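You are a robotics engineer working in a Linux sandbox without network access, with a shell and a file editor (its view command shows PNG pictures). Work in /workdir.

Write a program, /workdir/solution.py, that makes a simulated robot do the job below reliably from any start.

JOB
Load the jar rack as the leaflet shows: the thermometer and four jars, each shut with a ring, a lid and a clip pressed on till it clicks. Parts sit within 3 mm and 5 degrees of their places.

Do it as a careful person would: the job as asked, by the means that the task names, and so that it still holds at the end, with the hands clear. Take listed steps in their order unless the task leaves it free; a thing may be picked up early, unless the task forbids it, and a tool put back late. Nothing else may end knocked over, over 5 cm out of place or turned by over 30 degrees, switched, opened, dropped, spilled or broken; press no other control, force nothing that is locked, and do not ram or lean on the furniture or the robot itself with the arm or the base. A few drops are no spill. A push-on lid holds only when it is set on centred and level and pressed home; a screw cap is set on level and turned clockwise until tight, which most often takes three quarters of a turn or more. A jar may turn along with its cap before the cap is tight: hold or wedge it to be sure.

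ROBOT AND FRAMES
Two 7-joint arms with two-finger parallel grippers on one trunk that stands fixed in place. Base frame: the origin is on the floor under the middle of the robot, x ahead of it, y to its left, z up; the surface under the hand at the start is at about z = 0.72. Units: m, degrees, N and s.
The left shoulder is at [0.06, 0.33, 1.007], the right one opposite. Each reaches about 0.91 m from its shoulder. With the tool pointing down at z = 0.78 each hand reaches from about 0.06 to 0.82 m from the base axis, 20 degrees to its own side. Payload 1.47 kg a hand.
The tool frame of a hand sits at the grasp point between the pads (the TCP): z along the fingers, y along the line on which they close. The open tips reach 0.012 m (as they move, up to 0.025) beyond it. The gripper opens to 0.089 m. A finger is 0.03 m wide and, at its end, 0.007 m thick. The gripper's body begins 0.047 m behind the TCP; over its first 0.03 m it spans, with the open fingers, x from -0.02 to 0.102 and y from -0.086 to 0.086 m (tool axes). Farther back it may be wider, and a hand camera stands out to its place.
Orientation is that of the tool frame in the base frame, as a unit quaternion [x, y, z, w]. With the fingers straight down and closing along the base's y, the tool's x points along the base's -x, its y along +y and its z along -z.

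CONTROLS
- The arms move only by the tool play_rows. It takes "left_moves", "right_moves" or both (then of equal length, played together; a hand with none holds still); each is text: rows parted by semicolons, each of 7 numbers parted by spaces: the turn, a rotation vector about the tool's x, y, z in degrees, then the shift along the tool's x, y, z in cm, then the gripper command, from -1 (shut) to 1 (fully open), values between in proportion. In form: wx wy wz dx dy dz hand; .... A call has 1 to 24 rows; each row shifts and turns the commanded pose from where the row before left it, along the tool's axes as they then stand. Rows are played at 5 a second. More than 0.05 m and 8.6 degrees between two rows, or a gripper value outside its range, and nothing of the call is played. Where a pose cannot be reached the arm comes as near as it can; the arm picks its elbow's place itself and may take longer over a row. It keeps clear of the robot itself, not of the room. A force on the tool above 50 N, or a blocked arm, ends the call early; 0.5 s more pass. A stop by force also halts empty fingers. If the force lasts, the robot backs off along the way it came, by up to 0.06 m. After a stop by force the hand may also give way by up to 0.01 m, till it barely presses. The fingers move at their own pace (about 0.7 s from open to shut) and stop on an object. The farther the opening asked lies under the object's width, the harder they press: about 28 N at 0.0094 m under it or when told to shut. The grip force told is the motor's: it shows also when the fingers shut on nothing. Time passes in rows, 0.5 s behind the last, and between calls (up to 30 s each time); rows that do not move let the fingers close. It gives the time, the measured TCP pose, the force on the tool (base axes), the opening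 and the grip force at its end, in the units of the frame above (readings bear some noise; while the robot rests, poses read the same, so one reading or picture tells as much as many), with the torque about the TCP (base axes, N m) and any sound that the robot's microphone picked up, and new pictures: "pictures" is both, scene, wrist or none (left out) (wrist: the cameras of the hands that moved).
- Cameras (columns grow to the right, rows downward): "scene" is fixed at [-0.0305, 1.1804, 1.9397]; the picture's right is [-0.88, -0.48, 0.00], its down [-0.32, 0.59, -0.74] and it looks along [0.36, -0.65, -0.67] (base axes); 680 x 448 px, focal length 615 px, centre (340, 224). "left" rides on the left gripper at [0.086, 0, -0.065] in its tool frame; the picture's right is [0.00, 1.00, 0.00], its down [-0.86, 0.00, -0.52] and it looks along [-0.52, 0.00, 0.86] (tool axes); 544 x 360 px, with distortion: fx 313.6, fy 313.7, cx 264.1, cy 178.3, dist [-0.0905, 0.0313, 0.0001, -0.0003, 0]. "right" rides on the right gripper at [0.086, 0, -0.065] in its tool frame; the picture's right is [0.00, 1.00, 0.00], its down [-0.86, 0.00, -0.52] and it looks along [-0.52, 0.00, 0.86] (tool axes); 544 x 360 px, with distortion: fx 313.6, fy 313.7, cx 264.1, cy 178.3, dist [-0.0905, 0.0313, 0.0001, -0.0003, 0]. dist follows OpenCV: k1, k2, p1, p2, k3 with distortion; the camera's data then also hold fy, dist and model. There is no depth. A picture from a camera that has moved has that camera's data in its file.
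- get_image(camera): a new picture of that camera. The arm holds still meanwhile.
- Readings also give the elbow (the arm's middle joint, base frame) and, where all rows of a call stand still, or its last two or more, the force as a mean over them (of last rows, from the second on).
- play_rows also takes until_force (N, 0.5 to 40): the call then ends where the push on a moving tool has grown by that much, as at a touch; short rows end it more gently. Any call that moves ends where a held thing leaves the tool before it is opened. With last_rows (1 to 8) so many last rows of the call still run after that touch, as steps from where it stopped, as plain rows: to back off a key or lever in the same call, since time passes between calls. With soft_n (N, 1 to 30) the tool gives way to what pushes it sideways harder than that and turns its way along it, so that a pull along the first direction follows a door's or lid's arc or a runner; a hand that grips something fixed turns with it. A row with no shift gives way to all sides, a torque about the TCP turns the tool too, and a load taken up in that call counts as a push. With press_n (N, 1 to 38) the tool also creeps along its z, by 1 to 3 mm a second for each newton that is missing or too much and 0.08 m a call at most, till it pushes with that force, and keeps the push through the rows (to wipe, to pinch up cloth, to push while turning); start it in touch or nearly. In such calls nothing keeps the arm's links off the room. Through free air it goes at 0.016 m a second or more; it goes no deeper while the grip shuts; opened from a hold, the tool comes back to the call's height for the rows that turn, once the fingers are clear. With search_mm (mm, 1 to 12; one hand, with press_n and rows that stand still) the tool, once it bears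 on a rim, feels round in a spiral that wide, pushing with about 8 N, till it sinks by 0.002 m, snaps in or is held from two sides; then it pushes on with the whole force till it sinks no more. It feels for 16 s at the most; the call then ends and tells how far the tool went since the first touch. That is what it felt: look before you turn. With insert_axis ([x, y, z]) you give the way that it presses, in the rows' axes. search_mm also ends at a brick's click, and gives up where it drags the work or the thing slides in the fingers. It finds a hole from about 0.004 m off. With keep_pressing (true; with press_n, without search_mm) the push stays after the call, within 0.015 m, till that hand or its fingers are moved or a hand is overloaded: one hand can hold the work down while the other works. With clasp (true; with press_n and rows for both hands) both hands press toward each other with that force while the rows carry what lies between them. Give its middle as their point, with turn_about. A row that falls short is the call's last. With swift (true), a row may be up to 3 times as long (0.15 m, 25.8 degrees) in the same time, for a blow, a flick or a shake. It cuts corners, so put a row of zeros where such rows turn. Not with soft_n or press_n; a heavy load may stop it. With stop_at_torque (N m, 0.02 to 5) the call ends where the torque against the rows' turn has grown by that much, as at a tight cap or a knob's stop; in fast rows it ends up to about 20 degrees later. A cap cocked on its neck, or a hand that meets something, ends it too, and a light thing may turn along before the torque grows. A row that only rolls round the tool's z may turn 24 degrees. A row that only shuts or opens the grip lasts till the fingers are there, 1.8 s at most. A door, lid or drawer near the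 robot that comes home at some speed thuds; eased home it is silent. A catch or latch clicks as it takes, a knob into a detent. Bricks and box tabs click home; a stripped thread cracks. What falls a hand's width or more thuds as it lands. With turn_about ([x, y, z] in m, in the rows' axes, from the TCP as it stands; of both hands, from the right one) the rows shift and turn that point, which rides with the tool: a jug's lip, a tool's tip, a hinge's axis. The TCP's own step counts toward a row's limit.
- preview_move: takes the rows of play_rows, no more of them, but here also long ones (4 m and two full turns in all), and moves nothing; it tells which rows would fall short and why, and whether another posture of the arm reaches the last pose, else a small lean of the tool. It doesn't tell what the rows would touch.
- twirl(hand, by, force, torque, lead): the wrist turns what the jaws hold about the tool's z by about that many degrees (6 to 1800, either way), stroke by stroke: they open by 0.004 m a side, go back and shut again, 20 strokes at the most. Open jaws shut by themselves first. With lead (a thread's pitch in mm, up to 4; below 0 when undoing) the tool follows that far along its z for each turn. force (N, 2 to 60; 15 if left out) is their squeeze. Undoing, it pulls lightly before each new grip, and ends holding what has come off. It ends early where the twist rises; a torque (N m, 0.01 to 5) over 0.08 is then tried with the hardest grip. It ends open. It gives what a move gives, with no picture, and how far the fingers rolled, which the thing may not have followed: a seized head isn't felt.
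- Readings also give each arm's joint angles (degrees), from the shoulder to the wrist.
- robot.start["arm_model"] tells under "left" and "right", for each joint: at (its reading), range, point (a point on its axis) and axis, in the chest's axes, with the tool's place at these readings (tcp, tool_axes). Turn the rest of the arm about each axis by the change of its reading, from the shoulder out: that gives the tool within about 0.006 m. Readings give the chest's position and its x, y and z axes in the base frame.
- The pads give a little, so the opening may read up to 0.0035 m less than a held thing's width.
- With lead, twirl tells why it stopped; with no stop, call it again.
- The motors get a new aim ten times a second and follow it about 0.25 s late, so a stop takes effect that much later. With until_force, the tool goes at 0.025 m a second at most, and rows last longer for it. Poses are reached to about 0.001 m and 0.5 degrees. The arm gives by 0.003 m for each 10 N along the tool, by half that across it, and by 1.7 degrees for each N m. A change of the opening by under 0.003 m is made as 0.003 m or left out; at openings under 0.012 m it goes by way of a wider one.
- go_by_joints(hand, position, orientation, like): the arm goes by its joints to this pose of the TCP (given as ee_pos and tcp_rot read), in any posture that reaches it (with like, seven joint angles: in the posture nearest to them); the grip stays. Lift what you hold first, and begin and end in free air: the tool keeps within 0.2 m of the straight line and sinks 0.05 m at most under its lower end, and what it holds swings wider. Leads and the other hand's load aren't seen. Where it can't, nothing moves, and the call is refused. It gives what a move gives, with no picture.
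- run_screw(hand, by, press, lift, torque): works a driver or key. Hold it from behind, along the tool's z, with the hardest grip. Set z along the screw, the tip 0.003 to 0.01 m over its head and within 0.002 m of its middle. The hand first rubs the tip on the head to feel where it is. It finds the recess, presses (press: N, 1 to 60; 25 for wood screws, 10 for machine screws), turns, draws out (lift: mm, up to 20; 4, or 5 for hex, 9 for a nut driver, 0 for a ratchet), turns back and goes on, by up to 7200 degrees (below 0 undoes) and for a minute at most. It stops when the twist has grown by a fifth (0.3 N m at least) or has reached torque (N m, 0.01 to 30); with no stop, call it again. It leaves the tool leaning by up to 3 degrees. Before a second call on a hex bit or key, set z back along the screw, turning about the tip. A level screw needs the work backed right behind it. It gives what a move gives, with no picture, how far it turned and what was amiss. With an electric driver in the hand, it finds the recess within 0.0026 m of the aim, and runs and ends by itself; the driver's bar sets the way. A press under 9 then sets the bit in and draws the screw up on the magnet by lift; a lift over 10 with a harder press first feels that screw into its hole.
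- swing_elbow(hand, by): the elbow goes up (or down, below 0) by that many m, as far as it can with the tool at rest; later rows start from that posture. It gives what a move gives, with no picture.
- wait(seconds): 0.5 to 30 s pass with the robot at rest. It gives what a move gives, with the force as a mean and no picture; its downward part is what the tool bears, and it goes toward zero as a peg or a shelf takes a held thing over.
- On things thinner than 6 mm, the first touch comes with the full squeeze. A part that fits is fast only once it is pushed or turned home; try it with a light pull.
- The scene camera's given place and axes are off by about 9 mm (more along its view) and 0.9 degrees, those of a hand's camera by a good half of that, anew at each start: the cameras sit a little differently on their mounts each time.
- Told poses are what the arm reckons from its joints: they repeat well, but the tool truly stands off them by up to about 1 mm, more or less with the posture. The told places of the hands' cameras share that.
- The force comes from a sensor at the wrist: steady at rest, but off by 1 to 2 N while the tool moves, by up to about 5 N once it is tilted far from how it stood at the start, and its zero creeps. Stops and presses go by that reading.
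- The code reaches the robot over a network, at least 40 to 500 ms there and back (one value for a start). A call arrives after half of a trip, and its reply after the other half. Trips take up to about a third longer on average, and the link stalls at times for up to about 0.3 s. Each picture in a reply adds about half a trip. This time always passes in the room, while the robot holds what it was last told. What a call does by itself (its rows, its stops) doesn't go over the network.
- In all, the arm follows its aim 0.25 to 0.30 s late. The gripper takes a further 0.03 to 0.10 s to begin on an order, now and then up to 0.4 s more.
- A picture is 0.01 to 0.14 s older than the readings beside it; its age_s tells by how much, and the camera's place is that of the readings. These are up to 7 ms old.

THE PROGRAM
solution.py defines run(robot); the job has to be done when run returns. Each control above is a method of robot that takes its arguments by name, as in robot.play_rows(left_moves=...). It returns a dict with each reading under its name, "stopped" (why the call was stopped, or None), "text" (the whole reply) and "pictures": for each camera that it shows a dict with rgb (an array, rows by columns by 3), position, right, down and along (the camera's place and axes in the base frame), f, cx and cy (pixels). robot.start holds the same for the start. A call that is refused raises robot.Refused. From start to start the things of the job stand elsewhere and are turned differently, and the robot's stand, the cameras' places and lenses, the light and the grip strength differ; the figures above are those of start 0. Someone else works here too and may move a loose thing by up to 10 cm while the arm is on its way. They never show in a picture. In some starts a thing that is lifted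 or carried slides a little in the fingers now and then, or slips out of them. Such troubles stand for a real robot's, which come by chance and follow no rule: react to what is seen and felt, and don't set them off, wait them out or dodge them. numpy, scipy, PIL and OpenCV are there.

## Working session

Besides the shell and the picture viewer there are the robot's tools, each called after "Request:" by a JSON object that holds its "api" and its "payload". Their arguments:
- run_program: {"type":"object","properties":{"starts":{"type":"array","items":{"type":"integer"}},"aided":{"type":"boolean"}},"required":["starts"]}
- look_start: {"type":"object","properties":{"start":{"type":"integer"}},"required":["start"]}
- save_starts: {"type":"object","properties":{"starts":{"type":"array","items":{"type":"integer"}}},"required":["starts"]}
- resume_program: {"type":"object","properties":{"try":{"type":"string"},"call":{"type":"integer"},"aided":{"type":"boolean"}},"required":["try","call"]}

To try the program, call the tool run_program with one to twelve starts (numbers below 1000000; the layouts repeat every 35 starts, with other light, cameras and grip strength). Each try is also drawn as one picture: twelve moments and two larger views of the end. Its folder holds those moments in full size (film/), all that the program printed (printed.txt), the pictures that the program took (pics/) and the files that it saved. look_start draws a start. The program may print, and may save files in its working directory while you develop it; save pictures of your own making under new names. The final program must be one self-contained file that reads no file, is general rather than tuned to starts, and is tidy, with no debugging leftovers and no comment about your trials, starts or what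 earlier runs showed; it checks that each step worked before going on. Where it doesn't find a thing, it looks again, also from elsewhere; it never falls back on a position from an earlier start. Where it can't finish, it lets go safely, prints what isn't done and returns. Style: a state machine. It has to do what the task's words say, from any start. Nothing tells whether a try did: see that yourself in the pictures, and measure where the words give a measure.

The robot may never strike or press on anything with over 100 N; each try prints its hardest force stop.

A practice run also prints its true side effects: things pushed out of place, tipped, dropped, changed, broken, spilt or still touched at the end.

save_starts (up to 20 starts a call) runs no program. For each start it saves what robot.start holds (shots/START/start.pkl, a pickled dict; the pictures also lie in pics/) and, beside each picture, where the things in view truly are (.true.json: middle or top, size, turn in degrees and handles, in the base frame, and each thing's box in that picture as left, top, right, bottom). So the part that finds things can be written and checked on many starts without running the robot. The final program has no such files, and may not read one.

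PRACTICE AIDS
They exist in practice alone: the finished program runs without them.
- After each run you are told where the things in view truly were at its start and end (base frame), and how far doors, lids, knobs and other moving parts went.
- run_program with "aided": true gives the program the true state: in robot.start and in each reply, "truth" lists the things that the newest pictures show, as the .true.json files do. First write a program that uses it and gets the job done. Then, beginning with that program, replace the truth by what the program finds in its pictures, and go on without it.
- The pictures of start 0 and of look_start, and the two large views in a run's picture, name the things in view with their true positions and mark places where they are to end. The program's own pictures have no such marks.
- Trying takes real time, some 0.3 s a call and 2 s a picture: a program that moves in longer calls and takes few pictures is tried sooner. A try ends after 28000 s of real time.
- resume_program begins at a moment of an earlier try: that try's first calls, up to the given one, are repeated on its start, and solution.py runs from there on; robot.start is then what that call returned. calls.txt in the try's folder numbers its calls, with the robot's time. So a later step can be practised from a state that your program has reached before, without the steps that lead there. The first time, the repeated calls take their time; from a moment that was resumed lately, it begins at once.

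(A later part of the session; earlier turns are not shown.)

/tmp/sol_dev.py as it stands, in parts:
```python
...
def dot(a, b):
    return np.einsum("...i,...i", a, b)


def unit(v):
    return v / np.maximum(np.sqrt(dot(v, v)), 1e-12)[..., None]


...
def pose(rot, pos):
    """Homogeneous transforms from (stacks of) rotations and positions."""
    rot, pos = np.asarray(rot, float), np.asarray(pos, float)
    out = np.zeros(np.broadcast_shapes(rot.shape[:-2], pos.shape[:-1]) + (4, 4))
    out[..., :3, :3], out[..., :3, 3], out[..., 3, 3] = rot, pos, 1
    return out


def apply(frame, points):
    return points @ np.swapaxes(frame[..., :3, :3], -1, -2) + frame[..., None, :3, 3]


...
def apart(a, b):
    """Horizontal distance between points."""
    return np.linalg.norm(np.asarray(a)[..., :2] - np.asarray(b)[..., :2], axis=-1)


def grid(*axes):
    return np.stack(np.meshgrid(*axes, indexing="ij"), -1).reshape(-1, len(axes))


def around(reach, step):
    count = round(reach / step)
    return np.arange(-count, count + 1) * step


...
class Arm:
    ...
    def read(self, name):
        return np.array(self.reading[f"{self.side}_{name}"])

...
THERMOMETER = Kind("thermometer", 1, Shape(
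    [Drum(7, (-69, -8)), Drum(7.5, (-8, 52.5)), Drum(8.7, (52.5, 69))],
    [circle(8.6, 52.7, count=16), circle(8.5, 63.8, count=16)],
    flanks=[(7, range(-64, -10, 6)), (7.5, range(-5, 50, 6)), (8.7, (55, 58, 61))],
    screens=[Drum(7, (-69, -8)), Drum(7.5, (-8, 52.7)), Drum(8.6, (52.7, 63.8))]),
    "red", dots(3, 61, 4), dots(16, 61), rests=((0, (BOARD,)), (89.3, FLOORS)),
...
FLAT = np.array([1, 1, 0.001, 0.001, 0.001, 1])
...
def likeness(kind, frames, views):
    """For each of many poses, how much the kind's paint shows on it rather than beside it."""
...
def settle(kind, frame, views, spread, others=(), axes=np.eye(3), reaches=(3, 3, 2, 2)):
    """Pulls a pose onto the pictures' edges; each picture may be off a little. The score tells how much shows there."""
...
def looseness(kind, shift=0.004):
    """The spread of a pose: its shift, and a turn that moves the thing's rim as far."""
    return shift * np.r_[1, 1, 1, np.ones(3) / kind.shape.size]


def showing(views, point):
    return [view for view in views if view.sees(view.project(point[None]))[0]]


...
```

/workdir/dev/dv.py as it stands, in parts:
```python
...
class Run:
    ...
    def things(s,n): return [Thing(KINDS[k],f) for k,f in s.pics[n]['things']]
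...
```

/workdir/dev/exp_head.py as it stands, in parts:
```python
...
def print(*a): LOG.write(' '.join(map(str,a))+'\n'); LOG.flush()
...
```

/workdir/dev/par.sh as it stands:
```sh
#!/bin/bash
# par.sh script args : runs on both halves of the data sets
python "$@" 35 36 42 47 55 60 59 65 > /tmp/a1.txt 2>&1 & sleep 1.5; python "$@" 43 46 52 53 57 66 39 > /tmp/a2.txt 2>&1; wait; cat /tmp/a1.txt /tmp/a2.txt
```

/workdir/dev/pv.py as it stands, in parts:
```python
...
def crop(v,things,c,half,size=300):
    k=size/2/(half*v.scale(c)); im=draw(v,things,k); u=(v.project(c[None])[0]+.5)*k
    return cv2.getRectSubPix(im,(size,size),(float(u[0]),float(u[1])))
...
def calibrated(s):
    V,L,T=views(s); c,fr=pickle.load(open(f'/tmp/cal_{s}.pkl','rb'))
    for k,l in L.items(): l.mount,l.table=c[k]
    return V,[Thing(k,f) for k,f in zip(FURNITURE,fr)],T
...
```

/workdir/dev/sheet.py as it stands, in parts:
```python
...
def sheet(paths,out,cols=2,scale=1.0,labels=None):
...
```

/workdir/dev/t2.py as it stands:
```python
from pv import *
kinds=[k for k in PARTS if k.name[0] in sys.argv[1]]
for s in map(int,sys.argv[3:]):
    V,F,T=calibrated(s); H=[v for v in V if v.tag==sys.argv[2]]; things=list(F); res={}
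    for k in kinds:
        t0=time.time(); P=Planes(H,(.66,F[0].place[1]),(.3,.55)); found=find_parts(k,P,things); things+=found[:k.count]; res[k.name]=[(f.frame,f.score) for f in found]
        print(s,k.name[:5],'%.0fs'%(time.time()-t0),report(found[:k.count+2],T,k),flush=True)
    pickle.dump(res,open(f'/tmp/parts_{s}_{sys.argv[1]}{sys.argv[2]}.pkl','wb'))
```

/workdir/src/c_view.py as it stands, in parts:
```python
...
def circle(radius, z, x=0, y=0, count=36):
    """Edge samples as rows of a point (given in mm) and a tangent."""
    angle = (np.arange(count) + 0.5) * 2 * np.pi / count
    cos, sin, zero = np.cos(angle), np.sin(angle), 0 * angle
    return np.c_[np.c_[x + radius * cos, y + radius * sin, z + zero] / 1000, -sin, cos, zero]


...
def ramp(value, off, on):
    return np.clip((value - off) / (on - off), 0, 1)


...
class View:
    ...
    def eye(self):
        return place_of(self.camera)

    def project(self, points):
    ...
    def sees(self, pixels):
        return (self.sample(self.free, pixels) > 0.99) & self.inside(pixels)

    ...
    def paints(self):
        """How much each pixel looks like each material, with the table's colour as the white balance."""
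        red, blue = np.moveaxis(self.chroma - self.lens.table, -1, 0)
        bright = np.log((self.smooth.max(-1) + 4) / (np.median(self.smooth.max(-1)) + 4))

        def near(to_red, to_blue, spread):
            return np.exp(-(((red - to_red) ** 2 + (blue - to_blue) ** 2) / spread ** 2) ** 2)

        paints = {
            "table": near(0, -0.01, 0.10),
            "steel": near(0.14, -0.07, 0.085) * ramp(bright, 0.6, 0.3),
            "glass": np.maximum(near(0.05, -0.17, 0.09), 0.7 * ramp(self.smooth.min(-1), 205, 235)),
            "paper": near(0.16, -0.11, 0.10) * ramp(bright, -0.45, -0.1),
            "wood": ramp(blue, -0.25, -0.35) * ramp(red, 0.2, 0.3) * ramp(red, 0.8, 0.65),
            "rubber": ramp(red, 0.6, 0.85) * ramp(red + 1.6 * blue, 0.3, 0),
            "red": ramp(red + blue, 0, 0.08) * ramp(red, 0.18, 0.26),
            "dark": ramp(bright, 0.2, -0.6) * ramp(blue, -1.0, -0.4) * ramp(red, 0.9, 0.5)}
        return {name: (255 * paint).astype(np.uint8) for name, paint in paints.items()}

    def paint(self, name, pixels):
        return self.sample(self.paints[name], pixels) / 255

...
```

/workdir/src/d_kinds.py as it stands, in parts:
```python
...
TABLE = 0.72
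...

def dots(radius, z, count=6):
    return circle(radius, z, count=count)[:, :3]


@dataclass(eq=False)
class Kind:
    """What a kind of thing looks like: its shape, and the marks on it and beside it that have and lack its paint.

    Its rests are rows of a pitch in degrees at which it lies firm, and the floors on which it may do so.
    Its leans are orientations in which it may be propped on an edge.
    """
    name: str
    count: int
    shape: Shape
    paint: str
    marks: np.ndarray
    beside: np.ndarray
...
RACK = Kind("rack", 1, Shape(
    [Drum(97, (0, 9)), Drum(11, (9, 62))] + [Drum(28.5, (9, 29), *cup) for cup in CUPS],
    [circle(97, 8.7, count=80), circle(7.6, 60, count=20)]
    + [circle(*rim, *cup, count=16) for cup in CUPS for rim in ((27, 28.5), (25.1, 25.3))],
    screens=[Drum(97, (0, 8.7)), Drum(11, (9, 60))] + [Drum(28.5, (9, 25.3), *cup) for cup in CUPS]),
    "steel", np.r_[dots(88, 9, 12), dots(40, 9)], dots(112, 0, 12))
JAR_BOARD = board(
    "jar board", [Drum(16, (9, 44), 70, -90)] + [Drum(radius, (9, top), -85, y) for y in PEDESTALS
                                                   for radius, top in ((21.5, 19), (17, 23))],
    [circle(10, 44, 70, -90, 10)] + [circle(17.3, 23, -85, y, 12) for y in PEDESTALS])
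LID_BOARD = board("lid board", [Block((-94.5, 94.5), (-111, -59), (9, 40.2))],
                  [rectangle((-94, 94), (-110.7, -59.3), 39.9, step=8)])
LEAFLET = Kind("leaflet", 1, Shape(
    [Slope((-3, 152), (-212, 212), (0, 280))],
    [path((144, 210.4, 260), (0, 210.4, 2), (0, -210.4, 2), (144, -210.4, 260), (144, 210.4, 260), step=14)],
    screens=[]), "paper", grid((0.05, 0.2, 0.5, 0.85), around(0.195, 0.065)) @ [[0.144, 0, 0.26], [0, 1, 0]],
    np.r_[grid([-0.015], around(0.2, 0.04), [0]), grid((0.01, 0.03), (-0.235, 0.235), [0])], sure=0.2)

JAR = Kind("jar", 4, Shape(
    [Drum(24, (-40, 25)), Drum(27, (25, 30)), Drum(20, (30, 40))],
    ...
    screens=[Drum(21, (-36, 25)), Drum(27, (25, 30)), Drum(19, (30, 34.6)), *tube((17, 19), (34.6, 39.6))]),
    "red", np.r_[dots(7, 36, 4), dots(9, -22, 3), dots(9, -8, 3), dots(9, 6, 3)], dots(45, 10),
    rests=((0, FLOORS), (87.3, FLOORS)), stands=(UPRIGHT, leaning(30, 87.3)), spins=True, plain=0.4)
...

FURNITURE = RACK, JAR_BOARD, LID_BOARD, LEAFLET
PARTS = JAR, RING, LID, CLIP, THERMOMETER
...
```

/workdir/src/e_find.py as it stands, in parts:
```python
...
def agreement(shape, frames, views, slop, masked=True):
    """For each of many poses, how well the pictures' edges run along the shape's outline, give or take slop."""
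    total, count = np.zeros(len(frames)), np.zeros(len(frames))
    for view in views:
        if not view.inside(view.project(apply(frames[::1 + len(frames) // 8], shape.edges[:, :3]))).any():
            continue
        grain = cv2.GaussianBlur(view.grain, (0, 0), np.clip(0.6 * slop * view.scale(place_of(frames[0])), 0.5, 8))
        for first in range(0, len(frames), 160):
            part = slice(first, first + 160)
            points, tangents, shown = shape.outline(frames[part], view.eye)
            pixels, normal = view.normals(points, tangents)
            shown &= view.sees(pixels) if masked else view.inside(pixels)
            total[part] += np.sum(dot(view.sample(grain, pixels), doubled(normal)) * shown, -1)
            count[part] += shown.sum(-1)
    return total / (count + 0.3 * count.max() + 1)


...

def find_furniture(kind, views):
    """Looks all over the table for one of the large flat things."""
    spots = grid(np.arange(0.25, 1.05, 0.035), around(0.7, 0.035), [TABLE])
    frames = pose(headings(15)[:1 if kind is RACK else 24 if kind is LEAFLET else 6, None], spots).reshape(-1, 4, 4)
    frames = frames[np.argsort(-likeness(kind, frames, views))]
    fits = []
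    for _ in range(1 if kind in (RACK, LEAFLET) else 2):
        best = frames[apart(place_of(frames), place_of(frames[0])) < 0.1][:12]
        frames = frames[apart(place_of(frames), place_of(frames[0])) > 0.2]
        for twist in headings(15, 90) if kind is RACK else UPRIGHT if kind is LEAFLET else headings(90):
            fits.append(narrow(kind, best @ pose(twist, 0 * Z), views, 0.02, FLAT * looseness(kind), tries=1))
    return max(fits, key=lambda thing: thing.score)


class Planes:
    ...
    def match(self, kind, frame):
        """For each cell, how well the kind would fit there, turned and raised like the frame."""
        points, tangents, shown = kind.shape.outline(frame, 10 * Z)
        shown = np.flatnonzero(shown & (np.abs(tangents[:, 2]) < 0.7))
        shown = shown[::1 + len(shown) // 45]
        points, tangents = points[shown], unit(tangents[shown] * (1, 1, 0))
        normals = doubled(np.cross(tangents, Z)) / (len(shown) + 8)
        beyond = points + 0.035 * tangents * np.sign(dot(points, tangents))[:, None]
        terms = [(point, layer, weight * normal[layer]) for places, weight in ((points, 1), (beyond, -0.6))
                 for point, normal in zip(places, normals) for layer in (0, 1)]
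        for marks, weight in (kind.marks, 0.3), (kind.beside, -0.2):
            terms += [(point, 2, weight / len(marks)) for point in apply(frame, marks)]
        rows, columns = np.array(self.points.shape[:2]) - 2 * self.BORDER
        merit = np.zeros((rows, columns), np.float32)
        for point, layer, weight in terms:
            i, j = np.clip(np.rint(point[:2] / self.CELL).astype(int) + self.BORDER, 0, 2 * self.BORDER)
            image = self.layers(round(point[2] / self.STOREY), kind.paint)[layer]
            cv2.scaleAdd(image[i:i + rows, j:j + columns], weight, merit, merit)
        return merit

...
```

View /workdir/out/a.png

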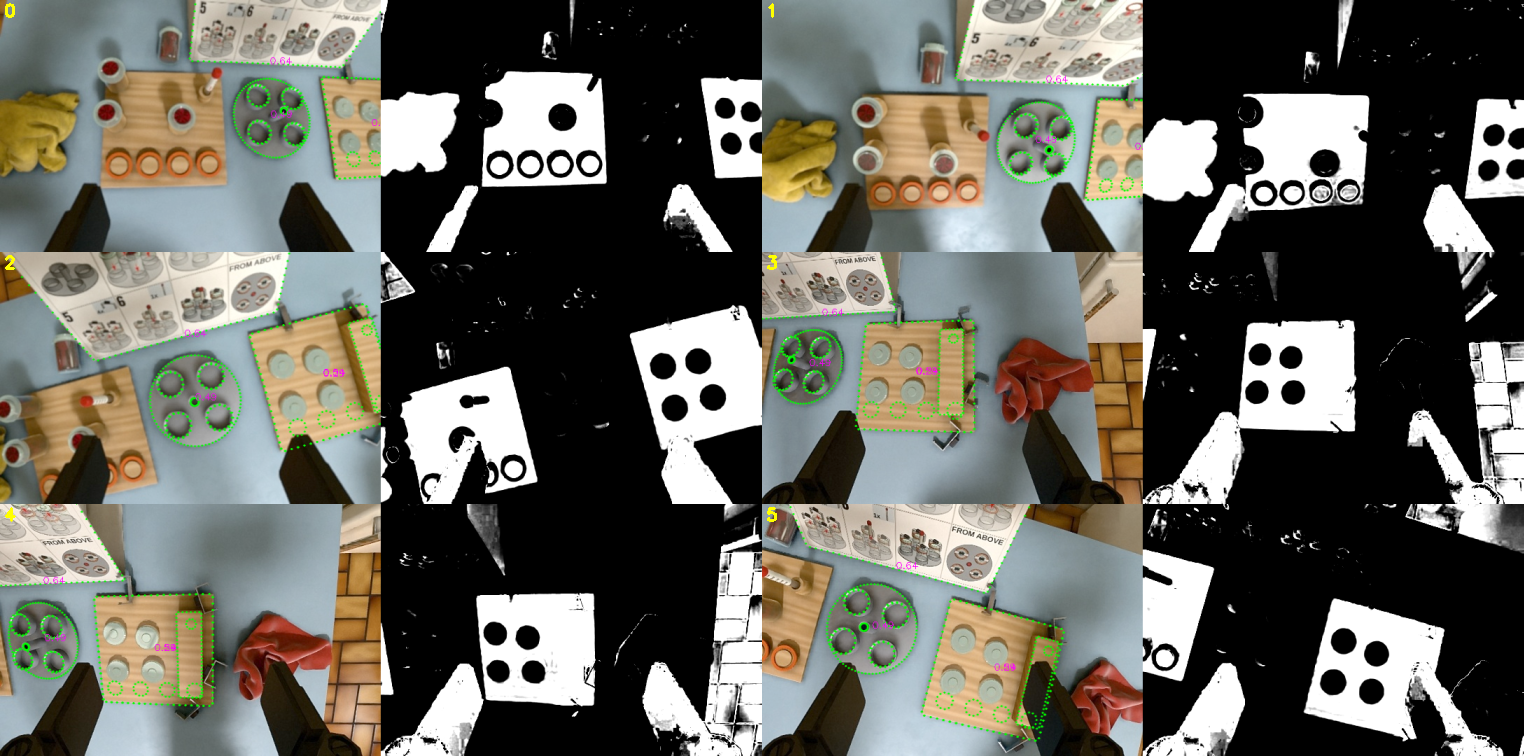

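```bash
cd /workdir; python - <<'E'
def sub(p,a,b):
    s=open(p).read(); assert a in s,a; open(p,'w').write(s.replace(a,b))
sub('src/c_view.py','''ramp(blue, -0.25, -0.35) * ramp(red, 0.2, 0.3) * ramp(red, 0.8, 0.65),''','''ramp(blue, -0.25, -0.35) * ramp(blue, -1.2, -0.9) * ramp(red, 0.2, 0.3) * ramp(red, 0.8, 0.65),''')
sub('src/d_kinds.py','''def dots(radius, z, count=6):
    return circle(radius, z, count=count)[:, :3]
''','''def dots(radius, z, count=6):
    return circle(radius, z, count=count)[:, :3]


def facing(points, normals):
    """Marks that only count where they are seen squarely, as under glass."""
    return np.c_[points, np.broadcast_to(unit(normals), points.shape)]


def shown_marks(marks, frames, eye):
    """Where marks are in the base frame, and which of them count from the eye."""
    points = apply(frames, marks[:, :3])
    if marks.shape[1] == 3:
        return points, np.ones(points.shape[:-1], bool)
    return points, dot(marks[:, 3:] @ np.swapaxes(frames[..., :3, :3], -1, -2), unit(eye - points)) > 0.7
''')
sub('src/d_kinds.py','''"red", np.r_[dots(7, 36, 4), dots(9, -22, 3), dots(9, -8, 3), dots(9, 6, 3)], dots(45, 10),''','''"red", np.r_[facing(dots(13, 37, 8), Z), facing(JAR_SIDE, JAR_SIDE * (1, 1, 0))],
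    np.r_[facing(dots(19, 39.6, 8), Z), facing(JAR_SIDE * (1, 1, 0) + 0.032 * Z, JAR_SIDE * (1, 1, 0))],''')
sub('src/d_kinds.py','''JAR = Kind("jar"''','''JAR_SIDE = np.r_[dots(21, -22, 9), dots(21, -6, 10), dots(21, 10, 11)]
JAR = Kind("jar"''')
sub('src/e_find.py','''        total, count = np.zeros(len(frames)), np.zeros(len(frames))
        for view in views:
            pixels = view.project(apply(frames, marks))
            seen = view.sees(pixels)
            total, count = total + np.sum(view.paint(kind.paint, pixels) * seen, -1), count + seen.sum(-1)
        shares.append(total / (count + 0.3 * len(marks)))''','''        total, count = 0, 0.1
        for view in views:
            points, shown = shown_marks(marks, frames, view.eye)
            pixels = view.project(points)
            seen = shown & view.sees(pixels)
            total += np.sum(view.paint(kind.paint, pixels) * seen, -1)
            count += seen.sum(-1) + 0.3 * shown.sum(-1) / len(views)
        shares.append(total / count)''')
sub('src/e_find.py','''            terms += [(point, 2, weight / len(marks)) for point in apply(frame, marks)]''','''            points, shown = shown_marks(marks, frame, 10 * Z)
            terms += [(point, 2, weight / shown.sum()) for point in points[shown]]''')
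sub('src/e_find.py','''def find_furniture(kind, views):
    """Looks all over the table for one of the large flat things."""
    spots = grid(np.arange(0.25, 1.05, 0.035), around(0.7, 0.035), [TABLE])
''','''def find_furniture(kind, views, others):
    """Looks all over the table, but for the others' places, for one of the large things."""
    spots = grid(np.arange(0.25, 1.05, 0.035), around(0.7, 0.035), [TABLE])
    spots = spots[np.all([apart(spots, other.place) > 0.1 for other in others] + [spots[:, 2] > 0], 0)]
''')
sub('src/e_find.py','range(1 if kind in (RACK, LEAFLET) else 2)','range(1 if kind is LEAFLET else 2)')
sub('src/d_kinds.py','FURNITURE = RACK, JAR_BOARD, LID_BOARD, LEAFLET','FURNITURE = RACK, JAR_BOARD, LID_BOARD, LEAFLET')
E
cat dev/t1.py; dev/r <<'E'
r=Run('018_start43'); v=r.view(5); 
c=v.chroma-r.pics[24]['table'] if 24 in r.pics else None
print(c[140:160,30:70].reshape(-1,2).mean(0), c[130:150,200:230].reshape(-1,2).mean(0))
E
dev/par.sh dev/t2.py jt high
```

```text
from pv import *
ref=pickle.load(open('cal_m4.pkl','rb')); rmout(); ims=[]
for s in map(int,sys.argv[1:]):
    V,L,T=views(s); t0=time.time(); rk=[t for t in T if 'rack' in t['name']][0]
    for side in L:
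        H=[v for v in V if v.side==side]; learn_table(L[side],[v for v in H if v.tag=='high'])
        F=[v for i,v in enumerate(H) if v.tag=='fingers' or H[min(i+1,len(H)-1)].tag=='fingers']; find_mount(L[side],F); L[side].F=F
    t1=time.time(); H=[v for v in V if v.tag=='high']; things=[]
    for k in FURNITURE: things.append(find_furniture(k,H))
    t2=time.time()
    for i,side in enumerate(L):
        calibrate(L[side],L[side].F,[v for v in V if v.side==side and v.tag in('high','rack')],things[:3])
        m=L[side].mount; c=np.r_[(place_of(m)-place_of(CAMERA_MOUNT))*1000,rotvec(m[:3,:3]@CAMERA_MOUNT[:3,:3].T)/DEG*10]
        print(s,side,c,'vs ref',c-ref[s][6*i:6*i+6]*[1,1,1,10,10,10],'rack',(things[0].place-rk['centre'])[:2]*1000,'%.1f'%((rotvec(things[0].frame[:3,:3])[2]/DEG-rk['yaw']+45)%90-45))
    things=[settle(t.kind,t.frame,H,FLAT*looseness(t.kind)) for t in things]
    print('   ',[(t.kind.name,(t.place[:2]*1000).round().tolist(),round(rotvec(t.frame[:3,:3])[2]/DEG),round(float(t.score),2)) for t in things[1:]],'%.2f'%things[0].score,'time %.1f %.1f %.1f'%(t1-t0,t2-t1,time.time()-t2))
    pickle.dump(({k:(l.mount,l.table) for k,l in L.items()},[t.frame for t in things]),open(f'/tmp/cal_{s}.pkl','wb'))
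35 jar 5s 0.71/0.3/0 0.69/0.4/0 0.68/0.3/0 0.65/0.2/0
35 therm 2s 0.48/0.2/0
36 jar 5s 0.69/0.5/0 0.68/0.7/0 0.67/1.0/0 0.42/1.2/0
36 therm 2s MISS[0.692, 0.24, 0.798] t0
42 jar 5s 0.66/0.9/0 0.64/1.1/0 0.62/0.8/0 0.59/1.3/0
42 therm 2s 0.43/0.6/0
47 jar 5s 0.51/0.4/0 0.49/0.3/0 0.48/0.7/0 0.34/0.5/0
47 therm 2s 0.42/0.4/0
55 jar 5s 0.57/1.3/0 0.56/1.2/0 0.51/1.9/0 0.48/1.5/0
55 therm 2s MISS[0.692, 0.24, 0.798] t0
60 jar 5s 0.67/1.5/0 0.65/1.5/0 0.64/1.2/0 0.54/1.4/0
60 therm 2s 0.51/1.0/0
59 jar 6s 0.64/1.2/0 0.60/1.1/0 0.56/1.0/0 0.55/0.9/0
59 therm 2s MISS[0.601, -0.243, 0.798] t0
65 jar 6s 0.71/0.5/0 0.69/0.6/0 0.63/0.5/0 0.62/0.8/0
65 therm 2s 0.46/0.5/0
43 jar 6s 0.53/0.4/0 0.52/0.7/0 0.50/0.9/0 0.38/1.0/0
43 therm 2s 0.42/0.4/0
46 jar 5s 0.64/1.0/0 0.59/0.8/0 0.59/1.0/0 0.52/1.2/0
46 therm 2s 0.45/0.6/0
52 jar 5s 0.56/0.4/0 0.55/0.3/0 0.53/0.5/0 0.34/1.6/0
52 therm 2s 0.45/0.3/0
53 jar 5s 0.61/0.5/0 0.61/0.3/0 0.59/0.6/0 0.40/1.0/0
53 therm 2s 0.46/0.4/0
57 jar 5s 0.73/0.7/0 0.69/0.6/0 0.58/0.4/0 0.42/1.7/0
57 therm 2s 0.42/0.9/0
66 jar 6s 0.65/0.2/0 0.65/0.5/0 0.63/0.5/0 0.49/0.9/0
66 therm 2s 0.41/0.4/0
39 jar 6s 0.75/1.3/0 0.71/1.3/0 0.68/1.2/0 0.68/1.3/0
39 therm 2s 0.48/1.3/0Traceback (most recent call last):
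  File "/tmp/scratch_5619.py", line 4, in <module>
    print(c[140:160,30:70].reshape(-1,2).mean(0), c[130:150,200:230].reshape(-1,2).mean(0))
          ~^^^^^^^^^^^^^^^
TypeError: 'NoneType' object is not subscriptable
```

```bash
cd /workdir; dev/r <<'E'
ims=[]
for s in (35,36,55,47,59):
    V,F,T=calibrated(s); c=np.array([t['centre'] for t in T if 'thermo' in t['name']][0])
    L=sorted(showing(V,c),key=lambda v:np.linalg.norm(v.eye-c))
    H=[v for v in L if v.tag=='high']
    f=settle(THERMOMETER,pose(np.eye(3),c),L,FLAT*looseness(THERMOMETER),F)
    g=settle(THERMOMETER,f.frame,H,FLAT*looseness(THERMOMETER),F)
    print(s,len(L),len(H),'%.2f %.2f'%(f.score,g.score),likeness(THERMOMETER,f.frame[None],H))
    ims+=[crop(v,[f],c+.02*Z,.07,370) for v in L[:2]]
sheet(ims[:8],'out/a.png',4)
E
```

```text
35 9 4 0.55 0.57 [0.9]
36 9 4 0.49 0.47 [1.]
55 6 4 0.42 0.40 [0.9]
47 6 4 0.50 0.50 [1.]
59 7 4 0.46 0.45 [0.9]
```

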